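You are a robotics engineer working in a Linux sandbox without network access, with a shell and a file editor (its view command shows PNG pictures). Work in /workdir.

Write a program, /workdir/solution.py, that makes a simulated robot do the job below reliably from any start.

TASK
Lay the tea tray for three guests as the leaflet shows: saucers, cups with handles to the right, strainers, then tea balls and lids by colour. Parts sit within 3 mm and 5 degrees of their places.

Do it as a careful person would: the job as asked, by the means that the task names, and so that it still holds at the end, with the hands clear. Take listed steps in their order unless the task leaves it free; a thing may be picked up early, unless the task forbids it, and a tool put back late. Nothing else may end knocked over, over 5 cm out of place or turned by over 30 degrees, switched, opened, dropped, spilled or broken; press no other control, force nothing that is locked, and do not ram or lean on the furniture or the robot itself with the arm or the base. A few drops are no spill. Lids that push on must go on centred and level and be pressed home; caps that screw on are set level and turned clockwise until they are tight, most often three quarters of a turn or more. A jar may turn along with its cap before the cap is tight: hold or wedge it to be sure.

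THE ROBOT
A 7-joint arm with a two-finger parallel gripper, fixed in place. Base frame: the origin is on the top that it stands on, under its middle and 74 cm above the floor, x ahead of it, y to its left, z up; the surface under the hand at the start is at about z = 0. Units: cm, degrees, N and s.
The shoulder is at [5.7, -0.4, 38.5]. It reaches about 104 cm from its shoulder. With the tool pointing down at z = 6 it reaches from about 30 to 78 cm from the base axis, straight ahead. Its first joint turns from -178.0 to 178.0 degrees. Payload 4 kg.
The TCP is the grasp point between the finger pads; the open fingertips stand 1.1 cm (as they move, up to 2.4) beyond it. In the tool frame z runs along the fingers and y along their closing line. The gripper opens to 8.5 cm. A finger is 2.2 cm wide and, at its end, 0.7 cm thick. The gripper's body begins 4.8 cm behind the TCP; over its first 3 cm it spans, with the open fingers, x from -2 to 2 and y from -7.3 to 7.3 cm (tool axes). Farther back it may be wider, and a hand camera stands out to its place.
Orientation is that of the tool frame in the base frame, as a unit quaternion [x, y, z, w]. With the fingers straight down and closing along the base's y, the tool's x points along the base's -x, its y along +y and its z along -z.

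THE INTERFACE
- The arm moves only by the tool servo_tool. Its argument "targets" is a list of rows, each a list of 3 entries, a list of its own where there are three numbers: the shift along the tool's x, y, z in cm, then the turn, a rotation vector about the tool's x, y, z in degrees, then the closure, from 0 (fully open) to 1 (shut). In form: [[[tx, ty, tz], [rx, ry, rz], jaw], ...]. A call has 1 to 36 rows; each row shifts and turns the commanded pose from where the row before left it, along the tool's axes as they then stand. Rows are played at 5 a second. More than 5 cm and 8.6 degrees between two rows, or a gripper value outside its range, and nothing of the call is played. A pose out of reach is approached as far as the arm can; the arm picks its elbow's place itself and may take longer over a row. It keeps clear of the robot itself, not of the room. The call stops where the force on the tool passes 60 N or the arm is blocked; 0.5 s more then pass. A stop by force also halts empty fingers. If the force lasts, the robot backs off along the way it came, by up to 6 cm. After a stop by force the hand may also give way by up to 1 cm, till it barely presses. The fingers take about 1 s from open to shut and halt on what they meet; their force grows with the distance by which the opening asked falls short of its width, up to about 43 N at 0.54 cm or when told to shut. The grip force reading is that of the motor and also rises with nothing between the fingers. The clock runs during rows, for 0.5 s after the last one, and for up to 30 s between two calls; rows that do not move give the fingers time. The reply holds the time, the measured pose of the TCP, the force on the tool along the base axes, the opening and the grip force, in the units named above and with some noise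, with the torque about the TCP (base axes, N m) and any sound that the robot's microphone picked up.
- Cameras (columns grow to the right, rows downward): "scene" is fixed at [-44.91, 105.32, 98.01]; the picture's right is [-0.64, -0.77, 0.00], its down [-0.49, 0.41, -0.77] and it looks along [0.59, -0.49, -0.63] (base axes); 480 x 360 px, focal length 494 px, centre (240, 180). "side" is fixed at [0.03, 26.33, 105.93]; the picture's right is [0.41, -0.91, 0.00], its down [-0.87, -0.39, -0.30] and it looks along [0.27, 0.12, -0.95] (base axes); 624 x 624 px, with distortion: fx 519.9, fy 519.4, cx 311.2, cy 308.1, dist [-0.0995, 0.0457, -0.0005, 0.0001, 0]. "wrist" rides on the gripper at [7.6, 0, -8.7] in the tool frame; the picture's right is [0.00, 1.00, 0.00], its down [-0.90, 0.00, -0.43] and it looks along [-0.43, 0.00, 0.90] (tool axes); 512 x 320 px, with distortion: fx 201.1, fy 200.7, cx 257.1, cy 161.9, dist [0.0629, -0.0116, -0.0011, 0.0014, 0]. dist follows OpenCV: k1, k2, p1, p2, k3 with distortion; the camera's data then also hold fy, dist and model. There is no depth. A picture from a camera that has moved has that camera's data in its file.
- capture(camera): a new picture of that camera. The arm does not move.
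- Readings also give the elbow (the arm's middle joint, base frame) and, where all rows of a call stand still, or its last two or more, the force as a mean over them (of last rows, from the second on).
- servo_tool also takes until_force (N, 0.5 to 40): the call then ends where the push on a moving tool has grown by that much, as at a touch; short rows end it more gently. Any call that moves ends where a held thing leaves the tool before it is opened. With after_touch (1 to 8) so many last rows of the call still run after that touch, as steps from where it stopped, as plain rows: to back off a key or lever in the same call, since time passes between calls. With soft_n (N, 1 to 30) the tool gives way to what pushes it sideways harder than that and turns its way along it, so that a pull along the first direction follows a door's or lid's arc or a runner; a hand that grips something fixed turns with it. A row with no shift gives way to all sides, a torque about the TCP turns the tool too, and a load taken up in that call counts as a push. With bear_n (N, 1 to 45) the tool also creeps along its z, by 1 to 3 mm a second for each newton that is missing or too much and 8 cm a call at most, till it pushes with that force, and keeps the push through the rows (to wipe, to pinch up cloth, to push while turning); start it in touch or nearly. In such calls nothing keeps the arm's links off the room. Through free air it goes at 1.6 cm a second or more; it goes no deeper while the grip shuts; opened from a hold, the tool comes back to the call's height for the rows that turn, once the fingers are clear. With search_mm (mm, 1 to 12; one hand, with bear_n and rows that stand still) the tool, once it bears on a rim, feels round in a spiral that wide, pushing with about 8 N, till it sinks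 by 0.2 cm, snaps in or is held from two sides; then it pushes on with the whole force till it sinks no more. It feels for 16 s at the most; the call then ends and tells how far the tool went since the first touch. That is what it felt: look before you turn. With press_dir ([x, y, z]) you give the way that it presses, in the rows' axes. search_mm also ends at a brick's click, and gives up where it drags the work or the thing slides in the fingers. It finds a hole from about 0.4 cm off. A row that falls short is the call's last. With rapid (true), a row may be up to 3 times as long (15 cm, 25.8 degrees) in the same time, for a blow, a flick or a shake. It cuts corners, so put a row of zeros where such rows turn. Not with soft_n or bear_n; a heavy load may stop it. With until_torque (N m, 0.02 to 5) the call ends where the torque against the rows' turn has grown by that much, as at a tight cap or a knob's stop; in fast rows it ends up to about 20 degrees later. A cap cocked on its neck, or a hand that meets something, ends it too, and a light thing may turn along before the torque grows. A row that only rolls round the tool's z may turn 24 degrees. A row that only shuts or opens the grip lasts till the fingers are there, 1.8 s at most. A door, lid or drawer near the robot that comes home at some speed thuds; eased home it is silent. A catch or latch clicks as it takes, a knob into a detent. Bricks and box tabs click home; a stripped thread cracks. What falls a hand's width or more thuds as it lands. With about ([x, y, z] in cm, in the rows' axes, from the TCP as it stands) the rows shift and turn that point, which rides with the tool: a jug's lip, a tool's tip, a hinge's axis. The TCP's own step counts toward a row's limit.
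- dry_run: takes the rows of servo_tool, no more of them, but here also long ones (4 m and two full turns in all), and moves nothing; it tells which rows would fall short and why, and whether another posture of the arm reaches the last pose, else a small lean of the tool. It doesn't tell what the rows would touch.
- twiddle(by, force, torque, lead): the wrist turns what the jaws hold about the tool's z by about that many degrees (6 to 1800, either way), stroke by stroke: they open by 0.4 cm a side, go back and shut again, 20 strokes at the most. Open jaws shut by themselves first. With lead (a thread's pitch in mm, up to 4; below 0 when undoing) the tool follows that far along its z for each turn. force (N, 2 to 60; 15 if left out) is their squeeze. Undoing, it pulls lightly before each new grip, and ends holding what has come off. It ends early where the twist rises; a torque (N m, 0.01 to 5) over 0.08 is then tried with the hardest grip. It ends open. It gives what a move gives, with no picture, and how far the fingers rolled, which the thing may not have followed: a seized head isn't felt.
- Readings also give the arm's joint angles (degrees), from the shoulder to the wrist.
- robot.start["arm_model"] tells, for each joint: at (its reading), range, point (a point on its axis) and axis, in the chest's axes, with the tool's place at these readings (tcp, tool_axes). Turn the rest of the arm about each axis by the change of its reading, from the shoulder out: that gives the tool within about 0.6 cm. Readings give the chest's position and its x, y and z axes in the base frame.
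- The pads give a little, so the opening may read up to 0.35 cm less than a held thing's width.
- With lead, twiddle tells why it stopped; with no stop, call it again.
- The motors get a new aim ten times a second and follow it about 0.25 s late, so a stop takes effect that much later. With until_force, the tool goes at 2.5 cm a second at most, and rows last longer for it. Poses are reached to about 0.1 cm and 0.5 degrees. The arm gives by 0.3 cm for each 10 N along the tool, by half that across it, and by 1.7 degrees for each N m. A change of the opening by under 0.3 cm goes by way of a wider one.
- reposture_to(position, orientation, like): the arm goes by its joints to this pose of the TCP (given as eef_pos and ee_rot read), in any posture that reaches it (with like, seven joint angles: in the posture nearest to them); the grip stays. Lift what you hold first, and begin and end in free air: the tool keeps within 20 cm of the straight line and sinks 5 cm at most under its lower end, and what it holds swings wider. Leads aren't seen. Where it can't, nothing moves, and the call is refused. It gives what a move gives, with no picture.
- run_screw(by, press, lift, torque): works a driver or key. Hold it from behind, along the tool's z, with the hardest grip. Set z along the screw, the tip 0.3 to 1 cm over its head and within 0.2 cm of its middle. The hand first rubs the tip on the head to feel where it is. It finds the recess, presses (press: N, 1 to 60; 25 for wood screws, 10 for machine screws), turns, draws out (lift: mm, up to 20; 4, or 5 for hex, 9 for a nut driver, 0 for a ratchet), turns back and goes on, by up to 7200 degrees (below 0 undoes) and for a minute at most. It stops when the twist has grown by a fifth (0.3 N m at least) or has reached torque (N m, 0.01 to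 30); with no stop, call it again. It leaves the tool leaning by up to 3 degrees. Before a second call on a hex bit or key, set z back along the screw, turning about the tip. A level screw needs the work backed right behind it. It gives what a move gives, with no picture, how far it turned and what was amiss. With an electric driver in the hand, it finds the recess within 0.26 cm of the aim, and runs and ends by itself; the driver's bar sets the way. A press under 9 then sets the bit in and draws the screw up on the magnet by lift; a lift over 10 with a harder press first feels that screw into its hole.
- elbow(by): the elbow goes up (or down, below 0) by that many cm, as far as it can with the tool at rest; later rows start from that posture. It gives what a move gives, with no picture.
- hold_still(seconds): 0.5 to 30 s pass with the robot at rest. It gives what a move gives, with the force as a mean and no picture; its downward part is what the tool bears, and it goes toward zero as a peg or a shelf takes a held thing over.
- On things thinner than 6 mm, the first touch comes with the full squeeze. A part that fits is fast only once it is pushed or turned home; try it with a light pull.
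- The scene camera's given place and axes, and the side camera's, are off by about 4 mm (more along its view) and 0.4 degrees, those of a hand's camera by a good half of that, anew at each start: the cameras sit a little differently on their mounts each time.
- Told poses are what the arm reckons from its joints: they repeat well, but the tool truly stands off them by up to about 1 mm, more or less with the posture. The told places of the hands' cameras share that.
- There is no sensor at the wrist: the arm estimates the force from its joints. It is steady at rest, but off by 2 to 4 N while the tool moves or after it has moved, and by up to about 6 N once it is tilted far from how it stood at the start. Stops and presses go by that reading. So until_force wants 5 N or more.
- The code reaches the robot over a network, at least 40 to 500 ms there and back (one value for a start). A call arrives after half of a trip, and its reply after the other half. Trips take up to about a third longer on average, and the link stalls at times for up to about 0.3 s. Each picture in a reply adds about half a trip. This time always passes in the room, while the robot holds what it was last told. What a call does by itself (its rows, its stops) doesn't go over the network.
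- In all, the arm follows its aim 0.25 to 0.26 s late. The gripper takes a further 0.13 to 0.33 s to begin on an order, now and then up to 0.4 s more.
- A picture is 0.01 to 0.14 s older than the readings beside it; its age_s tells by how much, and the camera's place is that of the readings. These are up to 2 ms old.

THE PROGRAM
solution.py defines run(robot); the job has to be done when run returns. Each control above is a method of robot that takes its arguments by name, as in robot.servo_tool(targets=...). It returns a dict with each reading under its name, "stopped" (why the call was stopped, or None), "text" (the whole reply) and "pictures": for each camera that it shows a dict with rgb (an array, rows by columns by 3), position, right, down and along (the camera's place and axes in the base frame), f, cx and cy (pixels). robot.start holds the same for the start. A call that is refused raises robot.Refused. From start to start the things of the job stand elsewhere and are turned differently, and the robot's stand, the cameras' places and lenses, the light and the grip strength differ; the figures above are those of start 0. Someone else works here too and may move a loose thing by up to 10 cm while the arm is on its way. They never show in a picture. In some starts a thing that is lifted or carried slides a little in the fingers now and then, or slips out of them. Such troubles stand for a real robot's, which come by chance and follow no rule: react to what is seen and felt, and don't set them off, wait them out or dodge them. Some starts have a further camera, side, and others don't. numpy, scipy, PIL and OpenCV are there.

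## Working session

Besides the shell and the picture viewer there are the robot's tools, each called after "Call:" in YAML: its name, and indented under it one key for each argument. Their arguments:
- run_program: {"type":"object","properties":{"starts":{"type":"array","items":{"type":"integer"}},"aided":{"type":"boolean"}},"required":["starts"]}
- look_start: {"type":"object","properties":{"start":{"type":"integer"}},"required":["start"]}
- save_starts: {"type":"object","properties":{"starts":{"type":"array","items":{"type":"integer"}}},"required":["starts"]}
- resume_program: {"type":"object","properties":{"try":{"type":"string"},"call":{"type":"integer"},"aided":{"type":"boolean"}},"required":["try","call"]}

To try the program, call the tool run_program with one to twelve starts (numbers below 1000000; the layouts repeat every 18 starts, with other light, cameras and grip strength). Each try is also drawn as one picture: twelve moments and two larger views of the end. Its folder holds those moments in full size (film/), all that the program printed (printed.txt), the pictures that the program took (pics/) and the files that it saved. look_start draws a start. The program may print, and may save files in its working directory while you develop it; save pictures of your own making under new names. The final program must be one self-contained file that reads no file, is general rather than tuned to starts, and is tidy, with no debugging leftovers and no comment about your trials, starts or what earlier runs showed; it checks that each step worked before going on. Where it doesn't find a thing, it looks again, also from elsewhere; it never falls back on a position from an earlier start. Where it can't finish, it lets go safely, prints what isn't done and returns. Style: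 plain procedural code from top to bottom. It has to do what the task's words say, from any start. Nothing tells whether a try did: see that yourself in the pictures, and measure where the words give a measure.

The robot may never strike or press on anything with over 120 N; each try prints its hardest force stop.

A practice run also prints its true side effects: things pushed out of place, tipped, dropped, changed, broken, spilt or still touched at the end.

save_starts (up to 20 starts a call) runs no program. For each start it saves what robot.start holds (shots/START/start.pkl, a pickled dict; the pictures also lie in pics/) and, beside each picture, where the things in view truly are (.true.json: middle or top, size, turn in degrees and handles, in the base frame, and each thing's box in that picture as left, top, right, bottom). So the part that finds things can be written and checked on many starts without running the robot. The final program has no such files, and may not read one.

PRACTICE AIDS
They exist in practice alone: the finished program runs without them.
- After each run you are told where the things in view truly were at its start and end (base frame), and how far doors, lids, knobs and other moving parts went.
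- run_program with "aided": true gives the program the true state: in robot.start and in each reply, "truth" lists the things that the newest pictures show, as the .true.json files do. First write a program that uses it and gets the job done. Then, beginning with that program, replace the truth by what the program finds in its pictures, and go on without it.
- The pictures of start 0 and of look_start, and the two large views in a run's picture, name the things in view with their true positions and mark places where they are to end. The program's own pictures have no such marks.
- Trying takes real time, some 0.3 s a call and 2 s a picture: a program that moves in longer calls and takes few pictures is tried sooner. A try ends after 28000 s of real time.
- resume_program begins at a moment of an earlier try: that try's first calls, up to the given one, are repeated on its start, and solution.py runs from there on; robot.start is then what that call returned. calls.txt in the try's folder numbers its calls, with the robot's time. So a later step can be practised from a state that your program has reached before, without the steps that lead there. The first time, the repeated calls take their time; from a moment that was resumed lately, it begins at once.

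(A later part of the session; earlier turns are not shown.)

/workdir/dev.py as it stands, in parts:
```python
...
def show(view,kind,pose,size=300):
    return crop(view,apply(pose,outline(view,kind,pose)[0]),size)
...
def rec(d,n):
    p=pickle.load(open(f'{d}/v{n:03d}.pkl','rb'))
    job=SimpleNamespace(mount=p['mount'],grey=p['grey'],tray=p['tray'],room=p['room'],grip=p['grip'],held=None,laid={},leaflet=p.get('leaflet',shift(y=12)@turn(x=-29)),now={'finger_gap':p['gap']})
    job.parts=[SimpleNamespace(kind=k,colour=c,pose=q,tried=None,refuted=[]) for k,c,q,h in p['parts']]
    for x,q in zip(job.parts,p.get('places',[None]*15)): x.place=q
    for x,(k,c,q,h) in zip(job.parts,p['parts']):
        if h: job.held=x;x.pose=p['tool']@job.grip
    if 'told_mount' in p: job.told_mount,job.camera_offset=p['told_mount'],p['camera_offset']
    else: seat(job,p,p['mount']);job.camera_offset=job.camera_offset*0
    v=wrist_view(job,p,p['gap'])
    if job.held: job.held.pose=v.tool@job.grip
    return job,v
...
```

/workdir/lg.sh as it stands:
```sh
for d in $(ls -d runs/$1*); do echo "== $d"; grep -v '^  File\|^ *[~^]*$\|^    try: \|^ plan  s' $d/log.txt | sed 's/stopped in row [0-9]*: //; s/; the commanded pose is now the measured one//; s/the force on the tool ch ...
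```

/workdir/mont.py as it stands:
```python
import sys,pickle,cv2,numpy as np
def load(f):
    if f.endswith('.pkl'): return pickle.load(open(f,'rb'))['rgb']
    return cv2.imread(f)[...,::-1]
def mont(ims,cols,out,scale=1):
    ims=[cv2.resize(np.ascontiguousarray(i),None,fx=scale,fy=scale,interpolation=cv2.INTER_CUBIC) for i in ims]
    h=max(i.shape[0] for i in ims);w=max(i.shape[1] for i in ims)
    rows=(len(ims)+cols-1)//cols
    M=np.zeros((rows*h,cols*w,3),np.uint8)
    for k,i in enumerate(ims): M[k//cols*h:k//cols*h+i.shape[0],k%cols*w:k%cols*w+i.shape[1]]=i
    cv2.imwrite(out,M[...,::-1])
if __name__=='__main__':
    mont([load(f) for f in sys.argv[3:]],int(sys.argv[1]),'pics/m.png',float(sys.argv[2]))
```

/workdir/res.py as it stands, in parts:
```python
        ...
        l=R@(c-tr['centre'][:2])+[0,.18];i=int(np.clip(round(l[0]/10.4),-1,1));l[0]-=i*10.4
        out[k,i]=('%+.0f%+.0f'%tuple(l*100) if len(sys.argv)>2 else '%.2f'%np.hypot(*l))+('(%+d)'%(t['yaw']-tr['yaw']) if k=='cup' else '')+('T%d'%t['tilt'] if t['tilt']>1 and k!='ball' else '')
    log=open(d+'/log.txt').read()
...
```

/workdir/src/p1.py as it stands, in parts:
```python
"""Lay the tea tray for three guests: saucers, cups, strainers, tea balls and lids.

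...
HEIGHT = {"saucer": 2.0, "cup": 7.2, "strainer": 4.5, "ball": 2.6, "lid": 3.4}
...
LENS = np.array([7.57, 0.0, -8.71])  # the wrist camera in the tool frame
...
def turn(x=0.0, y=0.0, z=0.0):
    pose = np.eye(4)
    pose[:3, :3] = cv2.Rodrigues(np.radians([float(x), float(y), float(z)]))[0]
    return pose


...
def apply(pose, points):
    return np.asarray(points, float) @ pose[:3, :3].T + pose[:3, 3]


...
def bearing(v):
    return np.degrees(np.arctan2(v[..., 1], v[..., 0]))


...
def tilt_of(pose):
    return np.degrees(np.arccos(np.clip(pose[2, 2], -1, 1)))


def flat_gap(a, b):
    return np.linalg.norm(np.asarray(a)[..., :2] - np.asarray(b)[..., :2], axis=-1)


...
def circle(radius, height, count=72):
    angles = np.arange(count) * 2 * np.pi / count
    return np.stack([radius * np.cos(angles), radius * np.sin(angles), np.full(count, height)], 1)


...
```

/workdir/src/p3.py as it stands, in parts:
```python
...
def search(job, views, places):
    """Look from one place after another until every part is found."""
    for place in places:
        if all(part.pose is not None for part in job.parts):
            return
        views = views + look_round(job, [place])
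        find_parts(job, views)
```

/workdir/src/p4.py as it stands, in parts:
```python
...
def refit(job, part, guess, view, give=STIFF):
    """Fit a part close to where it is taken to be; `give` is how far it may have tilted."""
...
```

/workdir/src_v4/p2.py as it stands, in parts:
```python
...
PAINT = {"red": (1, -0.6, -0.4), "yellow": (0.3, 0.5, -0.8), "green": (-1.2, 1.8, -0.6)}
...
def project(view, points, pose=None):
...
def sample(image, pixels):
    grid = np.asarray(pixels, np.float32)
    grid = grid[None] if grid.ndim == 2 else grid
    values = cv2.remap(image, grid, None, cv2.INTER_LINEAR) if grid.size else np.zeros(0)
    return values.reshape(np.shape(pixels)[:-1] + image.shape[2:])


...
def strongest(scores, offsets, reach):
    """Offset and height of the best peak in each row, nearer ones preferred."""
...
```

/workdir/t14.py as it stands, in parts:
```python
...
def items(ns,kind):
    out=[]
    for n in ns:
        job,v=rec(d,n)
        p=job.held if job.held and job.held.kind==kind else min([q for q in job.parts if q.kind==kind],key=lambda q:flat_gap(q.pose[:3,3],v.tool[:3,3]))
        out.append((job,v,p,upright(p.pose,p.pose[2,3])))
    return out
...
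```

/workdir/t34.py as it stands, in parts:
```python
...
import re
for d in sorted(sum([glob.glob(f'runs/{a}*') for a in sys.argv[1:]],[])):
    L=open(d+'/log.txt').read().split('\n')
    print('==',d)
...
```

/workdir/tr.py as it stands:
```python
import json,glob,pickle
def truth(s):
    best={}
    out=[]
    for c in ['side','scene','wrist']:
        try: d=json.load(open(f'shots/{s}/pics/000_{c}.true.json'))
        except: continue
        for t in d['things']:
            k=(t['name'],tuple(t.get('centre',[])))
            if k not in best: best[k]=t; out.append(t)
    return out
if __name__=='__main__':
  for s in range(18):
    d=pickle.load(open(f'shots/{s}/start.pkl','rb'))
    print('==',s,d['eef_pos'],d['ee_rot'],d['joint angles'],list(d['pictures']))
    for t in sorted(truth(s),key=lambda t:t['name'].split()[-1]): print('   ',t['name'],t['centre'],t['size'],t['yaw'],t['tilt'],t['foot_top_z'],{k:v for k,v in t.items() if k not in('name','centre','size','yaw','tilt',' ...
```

```bash
cd /workdir && sh lg.sh 031_start11 | grep -v "^HOVER\|^ held.*gap 2" | cut -c1-150 | head -90
```

```text
== runs/031_start11
survey [0.03 0.22 0.11] [ 0.12 0.43 -0.03] [37.62 40.16 0.9 ] []
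 refit saucer v8 s0.99/1.00 d [-0.01 -0.07 0.09] err [0.02 0.07 0.09] tilt 0.0/0
 held v9 0.91 0.99 0.99 d [-0.07 0.02 0.03] [-0. -0. 0.] err [0.02 0.06 0.09] tilt 0.3/0 gap 8.48 10.3
 held v10 0.95 0.95 0.95 d [-0.01 0. 0.01] [-0. 0. -0.] err [0.02 0.09 0.06] tilt 0.4/1 gap 8.48 10.4
 tray v10 s0.82/2.10 [37.62 40.16 0.9 ] -89.86
 held v11 0.97 0.97 0.97 d [ 0. -0.01 -0.01] [-0. -0. 0.] err [-0.05 0.05 0.15] tilt 0.3/0 gap 8.48 10.1
 touch 0.17 [-0.5, -2.4, 1.4] [ 59. 58. 4. -51. 0. 0.]
 centre [-0.01 -0.01 0.1 ] 4 
 seated saucer v12 s0.99/1.00 d [-0.17 0.03 0.07] err [0.02 0.08 0.07] tilt 0.0/0
 !! OFF saucer [-0.02 -0.18] tilt 0.0 
 seated saucer v13 s0.98/1.00 d [ 0.01 -0. 0. ] err [0.03 0.08 0.07] tilt 0.0/0
 INPLACE saucer [-0.02 -0.17] tilt 0.0 
 refit saucer v14 s0.99/1.00 d [-0.02 -0.06 0.11] err [-0.02 0.07 0.11] tilt 0.0/0
 held v15 0.97 0.99 0.99 d [-0.05 0.02 0.06] [-0. -0. -0.] err [-0.06 0.06 0.11] tilt 0.3/0 gap 8.48 11.6
 held v16 0.91 0.91 0.91 d [-0. 0. 0.01] [-0. 0. -0.] err [-0.03 0.07 0.09] tilt 0.1/0 gap 8.48 11.8
 tray v16 s0.81/1.75 [37.62 40.16 0.9 ] -89.86
 held v17 0.98 0.98 0.98 d [-0. -0. 0.] [-0. -0. -0.] err [-0.01 0.11 0.12] tilt 0.5/0 gap 8.48 11.8
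 touch 0.29 [-0.6, -1.7, 2.0] [ 54. 50. 4. -54. -8. -6.]
 centre [0.03 0.02 0.07] 7 
 seated saucer v18 s0.99/1.00 d [-0.18 0.02 0.09] err [-0.03 0.1 0.09] tilt 0.0/0
 !! OFF saucer [-0.04 -0.15] tilt 0.0 
 seated saucer v19 s0.98/1.00 d [-0.01 0.01 -0.02] err [-0.04 0.11 0.07] tilt 0.0/0
 INPLACE saucer [-0.05 -0.16] tilt 0.0 
 refit saucer v20 s0.99/1.00 d [ 0.01 -0. 0.08] err [-0.03 0.08 0.08] tilt 0.0/0
 held v21 0.68 1.00 1.00 d [ 0.1 -0.02 0.07] [ 0. -0. -0.] err [-0.01 0.07 0.04] tilt 0.2/0 gap 8.44 8.9
 held v22 1.00 1.00 1.00 d [-0. 0. 0.] [-0. -0. -0.] err [-0.08 0.13 0.08] tilt 0.4/0 gap 8.44 9.0
 tray v22 s0.94/1.00 [37.62 40.16 0.9 ] -89.86
 held v23 0.99 0.99 0.99 d [ 0. -0. -0.] [-0. -0. -0.] err [-0. 0.08 0.06] tilt 0.5/0 gap 8.44 8.6
 touch 0.12 [-0.9, -1.0, 0.6] [ 46. 42. 4. -49. -15. -13.]
 centre [0.03 0. 0. ] 1 
 seated saucer v24 s0.99/1.00 d [-0.12 0.06 0.08] err [-0.04 0.13 0.08] tilt 0.0/0
 INPLACE saucer [-0.07 -0.09] tilt 0.0 
 refit yellow cup v25 s0.95/1.00 d [0.06 0.02 0.04] err [-0.04 0.15 0.04] tilt 0.0/0 yaw -0.1
 held v26 0.87 0.89 0.89 d [0.01 0.05 0.06] [ 0. 0. -0.1] err [-0.03 0.17 -0.01] tilt 0.3/0 yaw -0.6 gap 5.96 20.8
 held v27 0.86 0.90 0.89 d [ 0.01 -0. 0. ] [ 0. 0. -0.2] err [-0.1 0.2 -0.01] tilt 0.2/0 yaw -0.4 gap 5.96 21.5
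 refit saucer v27 s0.98/1.00 d [0.01 0.02 0.1 ] err [0.04 0.1 0.1 ] tilt 0.0/0
 INPLACE saucer [-0.03 -0.16] tilt 0.0 
 held v28 0.85 0.86 0.87 d [ 0.01 -0. -0.01] [-0. -0. 0.1] err [-0.12 0.25 0. ] tilt 0.1/0 yaw -0.1 gap 5.96 20.3
 touch -0.03 [-0.9, 0.6, 1.1] [ 58. 60. 9. -108. -0. 0.]
 centre [ 0.02 -0.05 -0.06] 7 
 seated yellow cup v29 s0.91/1.00 d [0.01 0.08 0.02] err [-0.04 0.14 0.06] tilt 0.0/0 yaw -0.0
 INPLACE yellow cup [-0.03 -0.06] tilt 0.0 yaw 0.9
 refit red cup v30 s0.89/1.00 d [-0.05 -0.02 0.02] err [-0.04 0.17 0.02] tilt 0.0/0 yaw -0.2
 held v31 0.84 0.86 0.86 d [0.01 0.03 0.03] [-0. 0. 0.1] err [-0.14 0.22 0.02] tilt 0.3/0 yaw -0.4 gap 5.96 20.1
 held v32 0.83 0.86 0.87 d [ 0.01 -0.01 -0. ] [ 0. -0. -0.2] err [-0.14 0.26 -0.03] tilt 0.3/0 yaw 0.3 gap 5.96 20.8
 refit saucer v32 s0.97/1.00 d [0.03 0.02 0.08] err [-0.01 0.13 0.08] tilt 0.0/0
 INPLACE saucer [-0.06 -0.15] tilt 0.0 
 held v33 0.82 0.85 0.84 d [ 0.01 -0.01 -0.01] [-0. 0. 0.6] err [-0.06 0.23 -0.05] tilt 0.3/0 yaw -0.3 gap 5.96 21.1
 touch -0.06 [-1.0, -1.2, 1.6] [ 52. 51. 8. -101. -0. -0.]
 centre [ 0.02 -0. -0.08] 0 touch; the commanded pose now lies on the row's line, as far along as the tool got
 seated red cup v34 s0.92/1.00 d [0.01 0.04 0. ] err [-0.1 0.15 0.04] tilt 0.0/0 yaw 0.0
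 INPLACE red cup [-0.04 -0.04] tilt 0.0 yaw 0.9
 refit green cup v35 s0.91/1.00 d [-0.1 0.04 0.02] err [-0.14 0.08 0.02] tilt 0.0/0 yaw 0.1
 held v36 0.83 0.86 0.87 d [0.01 0.03 0.09] [-0. 0. 0.6] err [-0.14 0.16 -0.01] tilt 0.3/0 yaw -0.4 gap 5.92 20.9
 held v37 0.83 0.87 0.87 d [ 0.01 -0. -0. ] [-0. 0. 0.2] err [-0.06 0.23 -0.06] tilt 0.2/0 yaw -0.8 gap 5.92 20.9
 refit saucer v37 s0.97/1.00 d [0.07 0.02 0.08] err [0.03 0.14 0.08] tilt 0.0/0
 INPLACE saucer [-0.07 -0.05] tilt 0.0 
 held v38 0.84 0.90 0.90 d [ 0.1 -0.01 -0.09] [-0. 0. 0.2] err [-0.03 0.21 0.08] tilt 0.3/0 yaw -0.4 gap 5.92 20.5
 touch 0.00 [-0.4, 0.8, 1.7] [ 43. 43. 9. -96. -0. 0.]
 centre [-0.03 0.01 -0.08] 0 touch; the commanded pose now lies on the row's line, as far along as the tool got
 seated green cup v39 s0.89/1.00 d [-0.07 0.09 0. ] err [-0.02 0.11 0.04] tilt 0.0/0 yaw 0.2
 INPLACE green cup [-0.1 -0.1] tilt 0.0 yaw 1.0
 refit strainer v40 s0.96/1.00 d [ 0.02 -0.03 0.06] err [0.04 0.05 0.01] tilt 0.0/0
 held v41 0.87 0.88 0.90 d [-0. 0.04 -0.04] [-0. 0. -0.] err [0.04 0.07 0.1 ] tilt 0.6/0 gap 5.72 20.4
 held v42 0.87 0.87 0.91 d [-0. -0.01 0.01] [ 0. -0. -0.] err [-0.01 0.12 0.06] tilt 0.2/0 gap 5.72 20.6
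 refit yellow cup v42 s0.83/1.00 d [ 0.03 -0.03 -0.01] err [-0.01 0.12 0.04] tilt 0.0/0 yaw 0.2
 INPLACE yellow cup [-0.02 -0.04] tilt 0.0 yaw 0.9
 held v43 0.87 0.87 0.91 d [-0. 0.01 0.01] [-0. -0. -0.] err [-0.03 0.13 0.1 ] tilt 0.3/0 gap 5.72 20.3
 touch 0.08 [-0.1, -1.1, 1.9] [58. 60. 12. 2. -0. 0.]
 centre [-0. -0.03 -0. ] 5 
 seated strainer v44 s0.84/1.00 d [-0.05 0.08 0.07] err [-0.05 0.11 0.11] tilt 0.0/0
 INPLACE strainer [-0.05 -0.15] tilt 0.0 
 refit strainer v45 s0.94/1.00 d [0. 0. 0.09] err [0.02 0.11 0.04] tilt 0.0/0
 held v46 0.88 0.91 0.93 d [-0. 0.02 -0.03] [-0. 0. -0.] err [0.08 0.12 0.15] tilt 0.3/1 gap 5.8 20.9
 held v47 0.88 0.90 0.92 d [-0. -0.01 0. ] [-0. 0. -0.] err [0.03 0.11 0.13] tilt 0.4/0 gap 5.8 21.2
 refit red cup v47 s0.88/1.00 d [ 0.04 -0.02 -0.05] err [-0.06 0.12 -0.01] tilt 0.0/0 yaw 0.3
 INPLACE red cup [-0.02 -0.03] tilt 0.0 yaw 1.0
 held v48 0.88 0.90 0.92 d [-0. -0. 0.01] [-0. 0. -0.] err [0.04 0.14 0.16] tilt 0.6/0 gap 5.8 20.8
 touch 0.23 [-2.0, 0.3, 1.8] [52. 51. 12. 0. 0. -0.]
 centre [ 0.01 -0.03 -0.07] 6 
 seated strainer v49 s0.91/1.00 d [-0.06 0.06 0.08] err [-0.01 0.09 0.09] tilt 0.0/0
 INPLACE strainer [-0.04 -0.13] tilt 0.0 
 refit strainer v50 s0.95/1.00 d [ 0.02 -0. 0.06] err [0.01 0.07 0.01] tilt 0.0/0
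 held v51 0.77 0.80 0.82 d [-0. 0.01 0.01] [-0. -0. 0.] err [0.03 0.02 0.11] tilt 0.2/0 gap 5.72 20.2
 held v52 0.68 0.72 0.76 d [0.03 0.02 0.09] [-0. 0. 0.] err [ 0.02 0.11 -0.01] tilt 0.3/0 gap 5.72 20.1
 refit green cup v52 s0.82/0.88 d [ 0.03 -0.02 0.02] err [0.01 0.09 0.06] tilt 0.0/0 yaw -0.0
 INPLACE green cup [-0.09 -0.08] tilt 0.0 yaw 0.9
 held v53 0.69 0.73 0.76 d [0.01 0.01 0.03] [-0. 0. 0.] err [-0.03 0.09 -0.07] tilt 0.4/0 gap 5.72 21.0
 touch -0.08 [-1.4, -1.2, 1.4] [ 42. 44. 12. -79. 24. 5.]
```

```bash
cd /workdir && cat > t35.py <<'E'
from dev import *
import re
# movement at release, in the tool's level frame
A={}
for d in sorted(sum([glob.glob(f'runs/{a}*') for a in sys.argv[1:]],[])):
    L=[re.sub(' +',' ',l) for l in open(d+'/log.txt').read().split('\n')]
    row={}
    for i,l in enumerate(L):
        if (l.startswith(' seated') or l.startswith(' refit')) and L[i-1].startswith(' centre'):
            m=re.search(r'(?:refit|seated) (?:(\w+) )?(\w+) v(\d+).* d \[([^\]]*)\] err \[([^\]]*)\]',l);kind,n=m.group(2),int(m.group(3))
            if kind=='ball': continue
            p=pickle.load(open(f'{d}/v{n:03d}.pkl','rb'))
            dd=np.array(m.group(4).split(),float);e=np.array(m.group(5).split(),float)
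            h=[x for x in L[:i] if x.startswith(' held')][-1];eh=np.array(re.search(r'err \[([^\]]*)\]',h).group(1).split(),float)
            R=turn(z=-bearing(p['tool'][:3,0]))[:3,:3]
            A.setdefault(kind,[]).append(np.r_[(R@dd)[:2],(R@(dd-e+eh))[:2],dd[:2]])
            row.setdefault(kind,[]).append('%+3.0f%+3.0f'%tuple((R@dd)[:2]*100))
    print(d[5:],' | '.join(k[:2]+' '+' '.join(v) for k,v in row.items()),'mount',(p['mount'][:3,3]-LENS))
for k,v in A.items(): print(k,len(v),'median seen(tool) true(tool) seen(base)',np.median(v,0),'mad',1.48*np.median(np.abs(v-np.median(v,0)),0))
E
python3 t35.py 030 031
```

```text
030_start0 sa  -5 +2  -1 +5  +3 -5 | cu  -5 +1  +2 -1  -6 -2 | st  +0+12  -2 +9  +8+10 | li +13 +1 +17 +9  +6+14  +2 +8 mount [-0.16 -0.08 -0.02]
030_start4 sa  -0 -2  -6 -1  +5 -3 | cu  -1-11  +1 -3 -12 +4 | st  -9+10  -7 +4  +5 +2 | li -14 -2  +5 -4  -5 -6 mount [ 0.01 -0.11  0.18]
030_start6 sa  -2 -4  -3 -3  +1 -6 | cu  -1 -4  +3 -7  -5-10 | st  -5 +2  -5 -2 -13 -5 | li  +2 -4  +4 -3  +6 -6 mount [-0.12  0.33 -0.26]
030_start8 sa  +1 -0  -0 -3  -6 -2 | cu -11 +3  -4 -4  -9 -6 | st  +1+10  -4 +7 -13 +1 | li  -5 +2  -6 +1  -5 +0 mount [-0.13 -0.02 -0.07]
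031_start10 sa  -3 +3  -6 -1  -7 -3 | cu  -6 -7  +1 -9 -14 -9 | st -10 +5 -17 +6  -1 -1 | li  -9 +6  -5 +5  -6 +5 mount [-0.1  -0.1   0.09]
031_start11 sa -16 +5 -18 +2 -12 +5 | cu  -5 +6  -2 +3 -11 -0 | st  +4 +8  +1 +8  -7 +4 | li  +8 +9  +8 +8  +2+12 mount [0.03 0.22 0.11]
031_start12 sa  -2 -2  +3 -2  -6 -3 | cu  +2 +1  +2 -3  -4 -3 | st  -2 +1  +3 -6  -2 +5 | li  +4 +3  -1 +3 +10 +0 mount [ 0.06 -0.12 -0.01]
031_start13 sa  +3 +3  -4 -2  -9 -4 | cu  -5 -6  +5 -4  -9 -5 | st  -7 +9  +0 +0  +0 -9 | li  -1 +8  +3 +1  -3 -1 mount [-0.19  0.08  0.44]
031_start15 sa  -0 -3  -0 -1  -1 +4 | cu  +3 +1  -1 -1  +6 +1 | st  -4 -0  +0 +0 +11 +1 | li  +4 -0  +1 -1  +2 +3 mount [-0.04  0.05 -0.1 ]
031_start16 sa  -4 -5  -3 -9  -8 -1 | cu  -4 -6  +6 +2  -4 +5 | st  -1 +2  +5 +6 +10 +5 | li  -1 +1  +7 -3  -7 -3 mount [ 0.21 -0.08 -0.1 ]
031_start17 sa  +1 +3  -3 +1  -7 +9 | cu  -3 +1  -2 +2  -3 +1 | st  +2 +8  +1 +6  +4 +8 | li  +1 +5  +5 +5  -0 +4 mount [-0.05  0.02  0.21]
saucer 33 median seen(tool) true(tool) seen(base) [-0.03 -0.02 -0.04 -0.03 -0.03 -0.01] mad [0.04 0.03 0.06 0.07 0.04 0.03]
cup 33 median seen(tool) true(tool) seen(base) [-0.03 -0.02 -0.03  0.   -0.03  0.02] mad [0.05 0.05 0.07 0.07 0.04 0.04]
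strainer 33 median seen(tool) true(tool) seen(base) [-0.01  0.05 -0.02  0.03 -0.05  0.04] mad [0.06 0.05 0.11 0.06 0.04 0.06]
lid 34 median seen(tool) true(tool) seen(base) [ 0.02  0.02 -0.04  0.01 -0.01  0.03] mad [0.06 0.05 0.05 0.07 0.06 0.04]
```

```bash
cd /workdir && cat > t36.py <<'E'
from dev import *
import re
# the ball in its strainer: truth right after the drop and at the end, and the estimate
for d in sorted(sum([glob.glob(f'runs/{a}*') for a in sys.argv[1:]],[])):
    L=[re.sub(' +',' ',l) for l in open(d+'/log.txt').read().split('\n')]
    fs=sorted(glob.glob(d+'/v*.pkl'));out=[]
    for i,l in enumerate(L):
        m=re.search(r'(?:refit|seated) (\w+) ball v(\d+) s([\d.]+).* d \[([^\]]*)\] err \[([^\]]*)\]',l)
        if m and L[i-1].startswith(' centre'):
            n=int(m.group(2));p=pickle.load(open(fs[n],'rb'));s=''
            for q in (p,pickle.load(open(fs[-1],'rb'))):
                b=[t for t in q['truth'] if t['name']==m.group(1)+' tea ball']
                if not b: s+=' -';continue
                st=min([t for t in q['truth'] if 'strainer' in t['name']],key=lambda t:flat_gap(t['centre'],b[0]['centre']))
                o=np.subtract(b[0]['centre'],st['centre']);s+=' %+.0f%+.0f'%tuple(o[:2]*10)
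            R=turn(z=-bearing(p['tool'][:3,0]))[:3,:3]
            out.append(s+' tool %+3.0f%+3.0f'%tuple((R@np.array(m.group(4).split(),float))[:2]*100)+' lean %2.0f'%(180-tilt_of(p['tool'])))
    print(d[5:],' |'.join(out))
E
python3 t36.py 030 031; cat > /tmp/v.py <<'E'
from dev import *
d='runs/031_start12';ims=[]
import re
L=open(d+'/log.txt').read()
ns=[int(x) for x in re.findall(r'seated  strainer v(\d+)',L)][:2]+[int(x) for x in re.findall(r'seated \w+ ball v(\d+)',L)][1:3]
for n in ns:
    job,v=rec(d,n)
    s=min([p for p in job.parts if p.kind=='strainer'],key=lambda p:flat_gap(p.pose[:3,3],v.tool[:3,3]))
    uv=project(v,apply(s.pose,circle(3,4.5)));c=uv.mean(0);k=420/(np.ptp(uv,axis=0).max()*1.3)
    ims.append(np.clip(cv2.warpAffine(v.picture['rgb'],np.array([[k,0,210-k*c[0]],[0,k,210-k*c[1]]]),(420,420),flags=cv2.INTER_CUBIC)*1.2,0,255).astype(np.uint8))
cv2.imwrite('pics/m.png',np.hstack(ims)[...,::-1])
E
PYTHONPATH=. python3 /tmp/v.py
```

```text
030_start0  +1+0 +1+0 tool  +7 +3 lean  0 | +0+1 +0+1 tool  +9+13 lean  0 | +0+1 -1+0 tool +16+15 lean  1
030_start4  +1+1 +1+2 tool  +4 +5 lean  0 | -1+1 -1+1 tool  +8 +6 lean  1 | +0+0 +0+0 tool +13 +2 lean 12
030_start6  +1+0 +0+1 tool  +8 -0 lean  0 | +0+0 +0+1 tool +22 -0 lean  0 | +1+0 +0+1 tool  +6 -0 lean  0
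030_start8  +1+0 +1+0 tool +12 +0 lean  1 | +1-1 +1-1 tool +19 -3 lean  0 | +1-1 +0-1 tool +10 +7 lean  1
031_start10  +2+2 +2+1 tool +14 -0 lean  0 | +2+2 +1+2 tool  +6+12 lean  0 | +0+1 +1+1 tool  +2 +7 lean  0
031_start11  +1+1 +1+1 tool +16 +7 lean  0 | +1+2 +2+2 tool +20+10 lean  0 | +2+2 +2+2 tool +27+12 lean  1
031_start12  +0+0 +0+0 tool  +0 +1 lean  0 | +1+0 +1+0 tool  +9 -9 lean  1 | +2-1 +3-1 tool +15-11 lean  0
031_start13  +1+1 +2+2 tool  +3 -1 lean  0 | +0-1 +0+0 tool  -0 -1 lean  0 | +1+1 +0+1 tool  +1 +1 lean  1
031_start15  +0+1 +0+2 tool  -1 +0 lean  0 | -1+0 -1+0 tool +13 +3 lean  0 | +1+1 +1+1 tool  +3 +5 lean  0
031_start16  +1+1 +0+1 tool  +1 -6 lean  0 | +0+1 +1+0 tool  +3 -1 lean  0 | +2+0 +2+0 tool  +4 -3 lean  0
031_start17  +0+0 +0+0 tool  +3 +3 lean  0 | +0+0 +0+0 tool  +1 +6 lean  0 | +0+1 +0+1 tool  +3 +9 lean  0Traceback (most recent call last):
  File "/tmp/v.py", line 1, in <module>
    from dev import *
  File "/workdir/dev.py", line 2, in <module>
    exec(''.join(open(f'src/{n}.py').read() for n in ('p1','p2','p3','p4','p5') if glob.glob(f'src/{n}.py')))
    ~~~~^^^^^^^^^^^^^^^^^^^^^^^^^^^^^^^^^^^^^^^^^^^^^^^^^^^^^^^^^^^^^^^^^^^^^^^^^^^^^^^^^^^^^^^^^^^^^^^^^^^^^
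  File "<string>", line 11, in <module>
ModuleNotFoundError: No module named 'cv2'
```

View /workdir/pics/m.png

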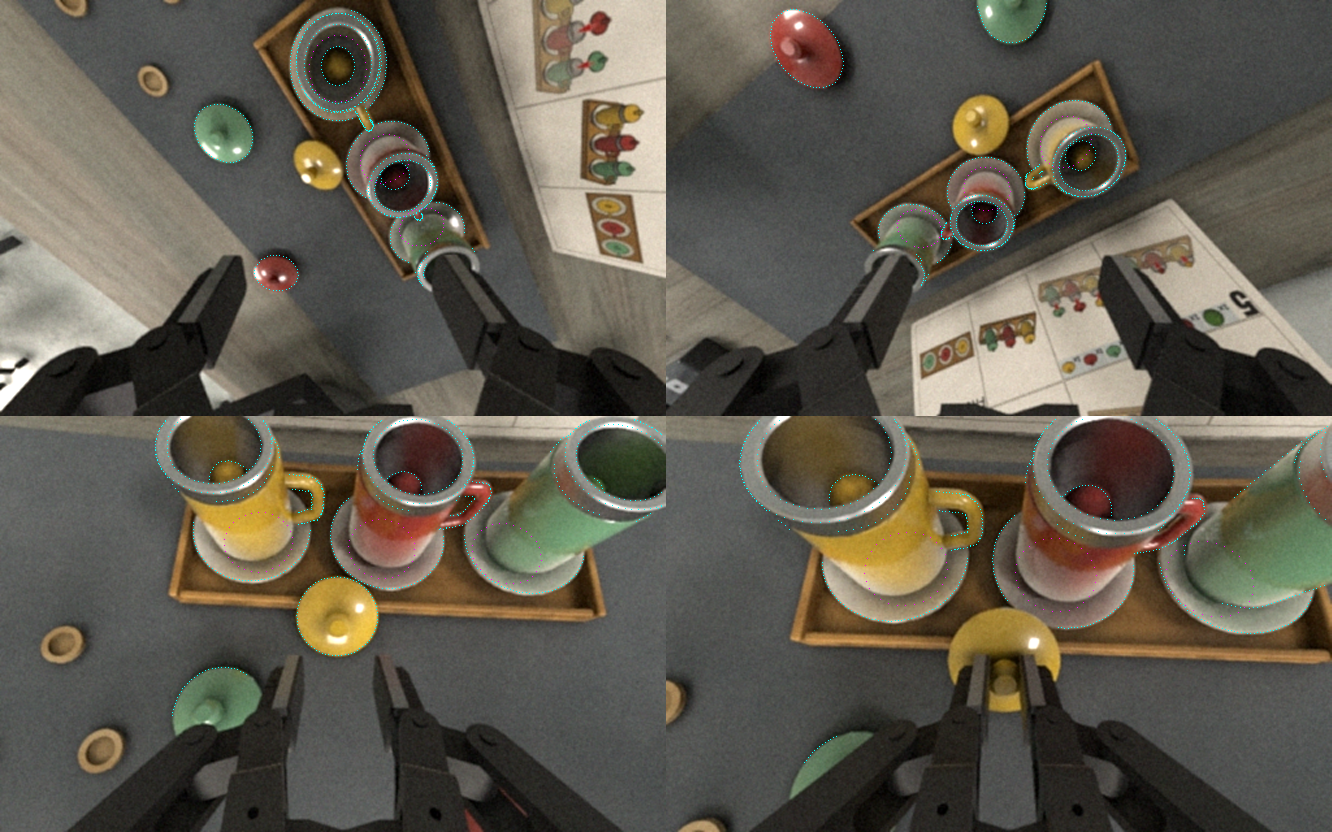

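View /workdir/runs/031_start11/film.png

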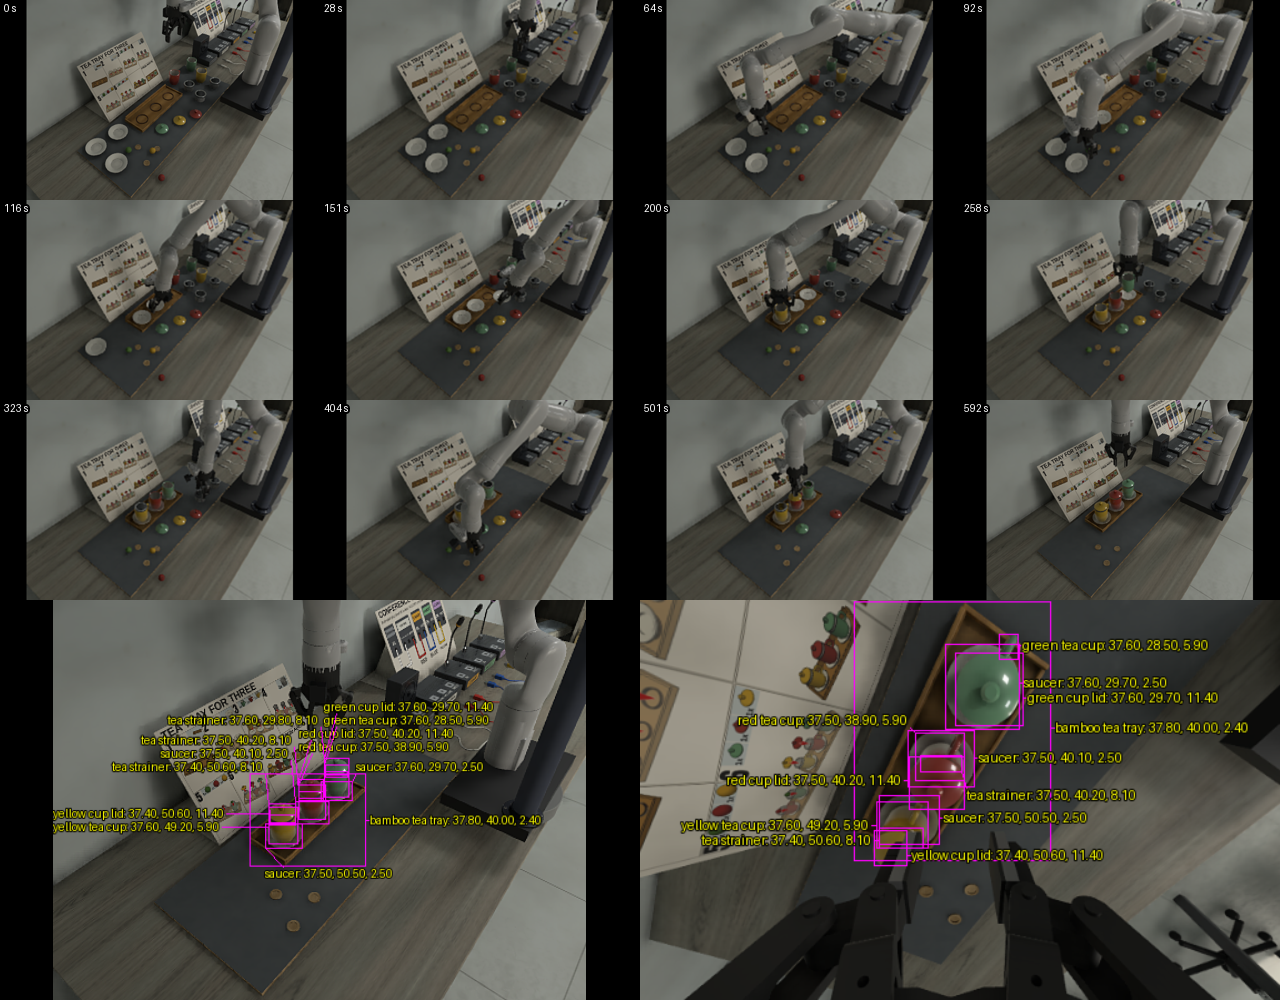

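```bash
cd /workdir && cat > t37.py <<'E'
from dev import *
import re
A=[]
for d in sorted(sum([glob.glob(f'runs/{a}*') for a in sys.argv[1:]],[])):
    L=[re.sub(' +',' ',l) for l in open(d+'/log.txt').read().split('\n')];out=[]
    for i,l in enumerate(L):
        m=re.search(r'(?:refit|seated) (\w+) ball v(\d+) s([\d.]+).* d \[([^\]]*)\] err \[([^\]]*)\]',l)
        if m and L[i-1].startswith(' centre'):
            n=int(m.group(2));p=pickle.load(open(f'{d}/v{n:03d}.pkl','rb'))
            dd=np.array(m.group(4).split(),float);e=np.array(m.group(5).split(),float)
            hs=[x for x in L[:i] if x.startswith(' held')][-3:];eh=np.array(re.search(r'err \[([^\]]*)\]',hs[-1]).group(1).split(),float)
            R=turn(z=-bearing(p['tool'][:3,0]))[:3,:3]
            g=apply(p['grip'],[0,0,1.3])
            A.append(np.r_[R@dd,R@e,R@eh,R@(dd-e+eh),g])
            out.append('d%+3.0f%+3.0f e%+3.0f%+3.0f eh%+3.0f%+3.0f%+3.0f g%+3.0f%+3.0f'%tuple(100*np.r_[(R@dd)[:2],(R@e)[:2],R@eh,g[:2]])+' '+m.group(3)+' '+'/'.join(hs[-1].split()[2:5:2]))
    print(d[5:],' | '.join(out))
A=np.array(A);print('d,e,eh,true,grip',A.mean(0),A.std(0),sep='\n')
E
python3 t37.py 030 031
```

```text
030_start0 d +7 +3 e +5 +6 eh -3 +4 -2 g -3 +3 0.70 0.89/0.90 | d +9+13 e -1 +8 eh -1 -3 +1 g +4 +4 0.77 0.91/0.92 | d+16+15 e +8 +7 eh +1 +2 +2 g -1 +3 0.68 0.93/0.93
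030_start4 d +4 +5 e-12 +5 eh-11 -2 -6 g +3 +3 0.75 0.90/0.90 | d +8 +6 e -4 -0 eh-12 -1 -6 g -4 +2 0.84 0.90/0.91 | d+13 +2 e -6 +4 eh-20 -5-22 g+29 +2 0.57 0.91/0.92
030_start6 d +8 -0 e-10 +1 eh-14-10 -4 g +4 +2 0.85 0.95/0.95 | d+22 -0 e+17 +0 eh -6 -6+16 g +4 +3 0.70 0.85/0.95 | d +6 -0 e +0 -1 eh -7-11+10 g -8 +2 0.73 0.94/0.94
030_start8 d+12 +0 e -7 +4 eh-10 +6 -4 g -6 +1 0.74 0.87/0.87 | d+19 -3 e +6 +3 eh-10 +5 +1 g -1 +1 0.70 0.92/0.93 | d+10 +7 e -7+13 eh-17 +3 +0 g -5 +1 0.69 0.88/0.88
031_start10 d+14 -0 e-11 +5 eh-19 +7-12 g -3 +2 0.78 0.90/0.90 | d +6+12 e -4+12 eh-17 +2 +3 g -3 +3 0.86 0.91/0.92 | d +2 +7 e -7 +6 eh-16 +3 +4 g -3 +2 0.74 0.95/0.95
031_start11 d+16 +7 e +8+13 eh-11 +3-13 g-18 +1 0.86 0.87/0.88 | d+20+10 e +6 +6 eh-15 +9-10 g-29 +1 0.90 0.89/0.89 | d+27+12 e -0 +6 eh-11+10-15 g-25 +2 0.83 0.92/0.93
031_start12 d +0 +1 e +9 -3 eh +7 -5+16 g -4 +0 0.84 0.98/0.98 | d +9 -9 e +7 +1 eh -6 -5 +4 g -1 +1 0.80 0.97/0.97 | d+15-11 e+12 -2 eh -8 -6 +5 g -2 +1 0.69 0.97/0.96
031_start13 d +3 -1 e -1 +1 eh -6 +3 +8 g +0 +0 0.84 0.89/0.89 | d -0 -1 e +5 +3 eh-10 +3 -3 g +2 +1 0.70 0.93/0.93 | d +1 +1 e -6 +5 eh -2 -1 +4 g +1 +0 0.68 0.93/0.93
031_start15 d -1 +0 e -1 +6 eh -5 +3 +9 g +0 +3 0.79 0.96/0.96 | d+13 +3 e +7 +2 eh -6 +1 +5 g -2 +3 0.65 0.95/0.96 | d +3 +5 e +0 +2 eh -8 -3 +7 g +2 +3 0.68 0.91/0.93
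031_start16 d +1 -6 e-17 +2 eh-17 -2 -2 g +5 +0 0.73 0.89/0.89 | d +3 -1 e -8 -3 eh-19 -7 -7 g -4 +0 0.64 0.87/0.87 | d +4 -3 e-14 -2 eh-13 -5-10 g -3 +0 0.77 0.91/0.91
031_start17 d +3 +3 e +4 -0 eh +2 +2+10 g -3 +4 0.75 0.94/0.95 | d +1 +6 e -3 +8 eh -2 -1+11 g +2 +3 0.76 0.94/0.94 | d +3 +9 e +1 +9 eh +1 +2 +5 g +4 +4 0.72 0.95/0.95
d,e,eh,true,grip
[ 0.08  0.03  0.   -0.01  0.04 -0.01 -0.09 -0.    0.    0.   -0.01  0.01 -0.02  0.02  1.96]
[0.07 0.06 0.   0.08 0.04 0.02 0.07 0.05 0.09 0.06 0.07 0.08 0.09 0.01 0.08]
```

```bash
cd /workdir && cat > t38.py <<'E'
from dev import *
import re
A=[]
def E(l,key='err'): return np.array(re.search(key+r' \[([^\]]*)\]',l).group(1).split(),float)
for d in sorted(sum([glob.glob(f'runs/{a}*') for a in sys.argv[2:]],[])):
    L=[re.sub(' +',' ',l) for l in open(d+'/log.txt').read().split('\n')];out=[]
    for i,l in enumerate(L):
        if l.startswith('HOVER') and sys.argv[1] in l and L[i+2].startswith(' held'):
            n=int(re.search(r' v(\d+)',L[i+1]).group(1));p=pickle.load(open(f'{d}/v{n:03d}.pkl','rb'))
            R=turn(z=-bearing(p['tool'][:3,0]))[:3,:3]
            A.append(np.r_[R@E(L[i+1]),R@E(L[i+2]),E(L[i+2],' d')])
            out.append('h%+3.0f%+3.0f%+3.0f g%+3.0f%+3.0f%+3.0f d%+3.0f%+3.0f%+3.0f '%tuple(100*A[-1])+'/'.join(x[2:] for x in L[i+2].split()[2:4]))
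    print(d[5:],' | '.join(out))
A=np.array(A);print(A.mean(0),A.std(0),sep='\n')
E
python3 t38.py ball 030 031; for k in saucer cup strainer lid; do python3 t38.py $k 030 031 | tail -2; done
```

```text
030_start0 h -6 +2 +1 g -7 +4 +7 d -0 +4 -1 89/92 | h -7 +1 +0 g -3 +1 +7 d -0 +4 -4 91/94 | h -4 +1 +1 g -4 +1 +9 d -0 +3-10 93/96
030_start4 h-16 +4 +1 g-13 -1 -4 d -0 +1 -1 94/94 | h-12 +8 +0 g-17 +1 -3 d -0 +4 -1 88/90 | h -9+10 +0 g-12 +0 +0 d -1 +4 +6 93/93
030_start6 h-15 -5 +0 g-18 -8 -1 d -0 +2+11 98/98 | h-15 -7 +0 g-15 -4 -1 d -0 +3+10 95/95 | h -8 -5 +8 g-12 -5 +7 d -0 +3 +8 94/95
030_start8 h-13 +3 -1 g-21 -0-10 d -0 +1 +6 94/94 | h-12 +4 -1 g-14 -0 +6 d -0 +2 -4 93/95 | h-15 +5 +1 g-12 -1 -4 d -0 +3 +1 96/96
031_start10 h-10 +0 +0 g-27 -1-18 d +0 +4+13 96/96 | h -8 -2 -1 g-15 -6 +3 d -0 +2 +2 94/95 | h -9 +4 +0 g-18 +6 -6 d -0 +2 +2 91/92
031_start11 h +6 +5 +0 g -7 +6-12 d-18 +1+10 87/93 | h +4 +0 -1 g-15 +6-14 d-21 +2+15 85/93 | h +5 +4 +0 g -3 +2-13 d-17 +0+12 92/97
031_start12 h +5 -8+11 g +9 -7+21 d -0 +0 -2 96/96 | h -1 -8 +0 g -5-10 -3 d -0 +2 -1 96/97 | h +2 -8 +1 g -4 -4 -3 d -0 +1 -3 95/95
031_start13 h -3 +3 +1 g -7 +6 +3 d +0 +1 -3 90/90 | h -2 +3 +0 g -6 +1 +0 d +0 +0 +1 96/96 | h -3 +2 +1 g -1 +1 -2 d -0 +1 +3 96/96
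031_start15 h -5 +2 +8 g -0 -2 +4 d -0 +3 +3 97/97 | h -9 +1 +0 g -7 -5 +3 d -0 +3 -1 96/96 | h -6 +0 +0 g +1 +4 +6 d -0 +2 +1 89/93
031_start16 h-10 -5 +0 g-17-12 -9 d +0 +0 +9 90/90 | h-14 +2 +0 g-23 -6 -5 d +0 +1 +9 95/95 | h-16 +4 +0 g-13 -4 -3 d -0 +1 +7 96/96
031_start17 h -3 +1 +0 g +4 +3 +6 d -0 +4 -5 91/92 | h +3 +2+11 g +5 +3+15 d -0 +4 -2 92/93 | h -3 +4 +0 g +1 +0+10 d -0 +4 -9 92/93
[-0.06  0.01  0.01 -0.09 -0.01 -0.   -0.02  0.02  0.02]
[0.06 0.04 0.03 0.08 0.05 0.08 0.05 0.01 0.06]
[-0.02  0.    0.08 -0.03  0.01  0.09  0.04  0.02  0.02]
[0.05 0.05 0.03 0.05 0.05 0.04 0.07 0.02 0.02]
[-0.09 -0.01  0.02 -0.11 -0.03  0.04  0.    0.04 -0.01]
[0.06 0.06 0.02 0.08 0.06 0.05 0.01 0.02 0.04]
[ 0.   -0.01  0.01 -0.03 -0.02  0.07 -0.01  0.02  0.02]
[0.06 0.04 0.02 0.1  0.04 0.08 0.04 0.02 0.08]
[ 0.    0.01  0.03 -0.02  0.    0.03 -0.01  0.02  0.  ]
[0.09 0.05 0.04 0.08 0.05 0.08 0.05 0.03 0.06]
```

```bash
cd /workdir && cat > t39.py <<'E'
from dev import *
import re
ims=[]
for d in ['runs/030_start6','runs/031_start16','runs/031_start11']:
    L=[re.sub(' +',' ',l) for l in open(d+'/log.txt').read().split('\n')];row=[]
    for i,l in enumerate(L):
        if l.startswith('HOVER') and 'ball' in l and L[i+2].startswith(' held') and len(row)<6:
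            n=int(re.search(r' v(\d+)',L[i+1]).group(1));job,v=rec(d,n)
            part=[p for p in job.parts if p.kind=='ball' and p.colour==l.split()[1]][0]
            r=refit(job,part,part.pose,v)
            row.append(show(v,'ball',r.pose,230))
            job,v=rec(d,n+2)
            row.append(show(v.unloaded,'ball',v.tool@job.grip,230))
    ims.append(np.hstack(row))
cv2.imwrite('pics/m.png',np.vstack(ims)[...,::-1])
E
python3 t39.py
```

```text
(no output)
```

View /workdir/pics/m.png

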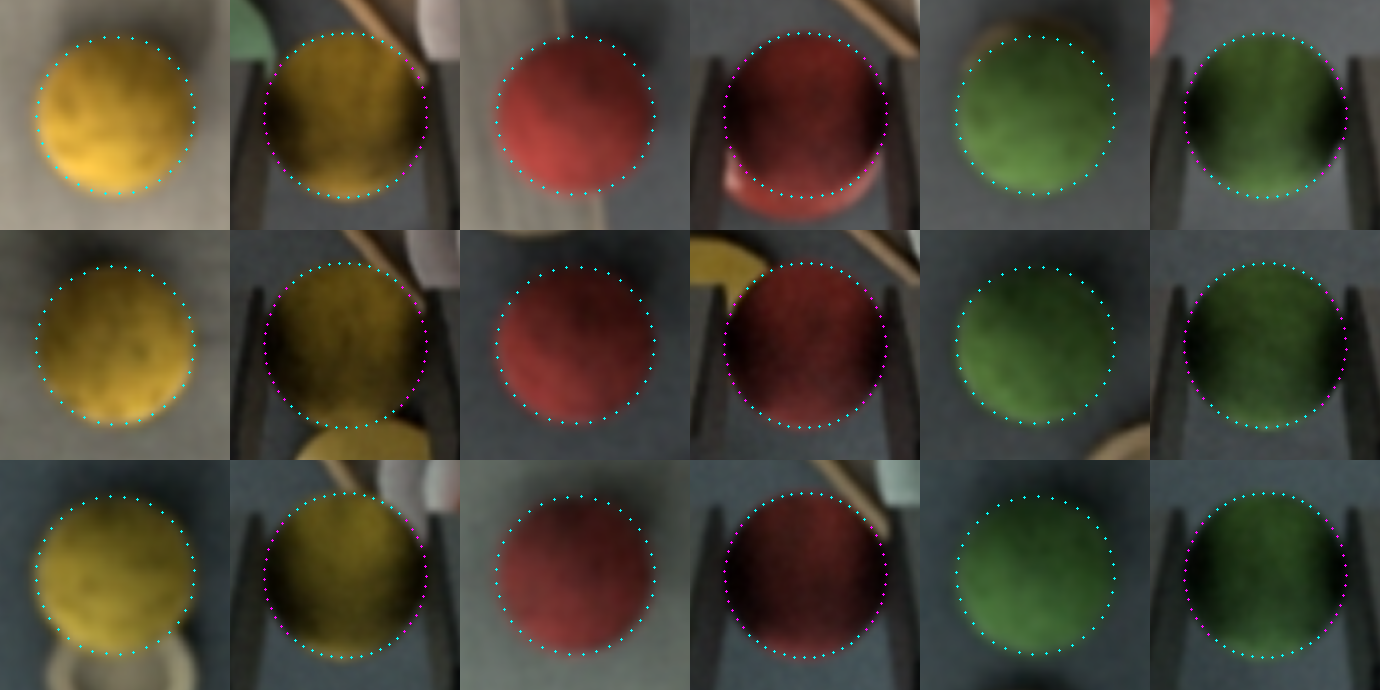

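```bash
cd /workdir && cat > t40.py <<'E'
from dev import *
import re,dev
G=float(sys.argv[1])
def find_edges(view, part, pixels, normals, reach):
    offsets = np.arange(-reach - 0.5, reach + 0.6, 0.5)
    def along(image, extra):
        return sample(image, pixels[:, None] + (offsets + extra)[:, None] * normals[:, None])
    if not hasattr(view,'lin'): view.lin=cv2.GaussianBlur((view.picture['rgb'].astype(np.float32)+8)**G,(0,0),0.6)
    level = along(view.lin,0).mean(1,keepdims=True)
    change = (along(view.lin, -0.75) - along(view.lin, 0.75))/(G*level**(1-1/G))
    scores = np.linalg.norm(change, axis=-1)
    if part.colour:
        tone = view.tones[part.colour]
        drop = np.maximum(along(tone, -0.8), along(tone, -2.0)) - 0.8 * along(tone, 3.0)
        paint = np.maximum((change * view.balance) @ PAINT[part.colour], 0)
        scores = scores ** 0.6 * (3 * paint) ** 0.4 * np.clip(7 * drop - 0.3, 0, 1)
    elif part.kind == "saucer":
        scores = np.maximum(change.min(-1), 0) * 1.7
    offset, top = strongest(scores, offsets, reach)
    return offset, np.clip(top / 12, 0, 1)
dev.find_edges=find_edges
R_={}
for d in sorted(sum([glob.glob(f'runs/{a}*') for a in sys.argv[2:]],[])):
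    L=[re.sub(' +',' ',l) for l in open(d+'/log.txt').read().split('\n')];rows=[]
    for i,l in enumerate(L):
        m=re.match(r' (?:refit|seated) (?:(\w+) )?(\w+) v(\d+)',l)
        if not m or not l.endswith('0/0') and 'cup' not in l and 'ball' not in l: continue
        col,kind,n=m.group(1),m.group(2),int(m.group(3))
        role='hover' if L[i-1].startswith('HOVER') else 'laid' if L[i-1].startswith(' centre') else 'support' if L[i-1].startswith(' held') else None
        if not role: continue
        job,v=rec(d,n);p=pickle.load(open(f'{d}/v{n:03d}.pkl','rb'))
        part=min([q for q in job.parts if q.kind==kind and q.colour==col and q.pose is not None and q is not job.held],key=lambda q:flat_gap(q.pose[:3,3],v.tool[:3,3]+v.tool[:3,0]*(7 if role=='support' else 0)))
        if tilt_of(part.pose)>1: continue
        r=refit(job,part,part.pose,v)
        c=apply(r.pose,[1.25*(kind=='cup'),0,HEIGHT[kind]/2]);t=min([t for t in p['truth'] if t['name'].split()[-1]==kind],key=lambda t:np.linalg.norm(c-t['centre']))
        e=c-t['centre']
        if np.abs(e).max()<.5 and (t['tilt']==0 or kind=='ball'): rows.append((kind,role,e,turn(z=-bearing(v.tool[:3,0]))[:3,:3],r.score))
    mean=np.mean([r[2] for r in rows if r[0] not in('ball','cup')],0)*[1,1,0]
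    for k,role,e,R,s in rows: R_.setdefault((k,role),[]).append(np.r_[R@(e-mean),s])
for k,v in sorted(R_.items()): print(k,len(v),np.round(np.mean(v,0)*100),np.round(np.std(v,0)*100,1))
E
python3 t40.py 1 030 031 > /tmp/g1.txt & python3 t40.py 2.2 030 031 > /tmp/g2.txt; wait; paste /tmp/g1.txt /tmp/g2.txt | sed 's/  */ /g'
```

```text
('ball', 'hover') 33 [-5. -1. 1. 97.] [2.8 2.3 3.2 1.7]	('ball', 'hover') 33 [-4. -2. 1. 97.] [3. 2.7 3.1 2. ]
('ball', 'laid') 33 [ 1. 2. -1. 75.] [6.2 3.5 2.1 7.4]	('ball', 'laid') 33 [17. 3. -0. 69.] [11.8 5.2 2.1 9.1]
('cup', 'hover') 31 [-8. 0. 2. 90.] [4. 3.6 2.2 2.8]	('cup', 'hover') 31 [-7. 0. 1. 89.] [4.2 3.8 1.7 2.4]
('cup', 'laid') 33 [-7. -2. 4. 89.] [4.1 3.4 2.1 2.9]	('cup', 'laid') 33 [-6. -2. 3. 88.] [4.2 3.5 2.2 2.9]
('cup', 'support') 33 [ 0. -0. 4. 87.] [3.3 3.8 2.6 3.4]	('cup', 'support') 33 [ 2. -0. 4. 86.] [3.4 3.8 2.6 3.8]
('lid', 'hover') 29 [ 0. -1. 2. 96.] [2.3 2.5 1.3 2.6]	('lid', 'hover') 29 [-2. -1. -3. 96.] [2.2 2.2 0.7 2.9]
('lid', 'laid') 22 [ 3. -1. 7. 85.] [3. 3.3 2.2 4.1]	('lid', 'laid') 22 [ 5. -1. 6. 78.] [3.5 3.2 2.3 6.6]
('saucer', 'hover') 35 [-1. -2. 8. 99.] [2.9 2.1 2.7 0.3]	('saucer', 'hover') 35 [-1. -2. 4. 99.] [2.5 2. 2.1 0.1]
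('saucer', 'laid') 22 [-0. 0. 6. 99.] [3.8 3.4 2.9 0.4]	('saucer', 'laid') 22 [-1. 0. 3. 99.] [3.7 3.3 1.9 0.1]
('saucer', 'support') 33 [-1. 1. 7. 98.] [3.9 4. 2.7 1.7]	('saucer', 'support') 33 [-1. 1. 2. 99.] [3.7 3.9 1.7 0.1]
('strainer', 'hover') 33 [ 3. -2. 1. 92.] [3. 2.5 2.3 4.6]	('strainer', 'hover') 33 [ 0. -2. -3. 87.] [4.3 2.4 1.5 3.4]
('strainer', 'laid') 23 [ 1. -1. 9. 87.] [4. 3.7 2.5 5.2]	('strainer', 'laid') 23 [ 1. -1. 8. 87.] [4.8 3.6 2.2 3.1]
('strainer', 'support') 67 [-2. 3. 7. 75.] [3.9 4.7 4. 5.8]	('strainer', 'support') 67 [-1. 3. 7. 77.] [4. 4.5 3.9 5.4]
```

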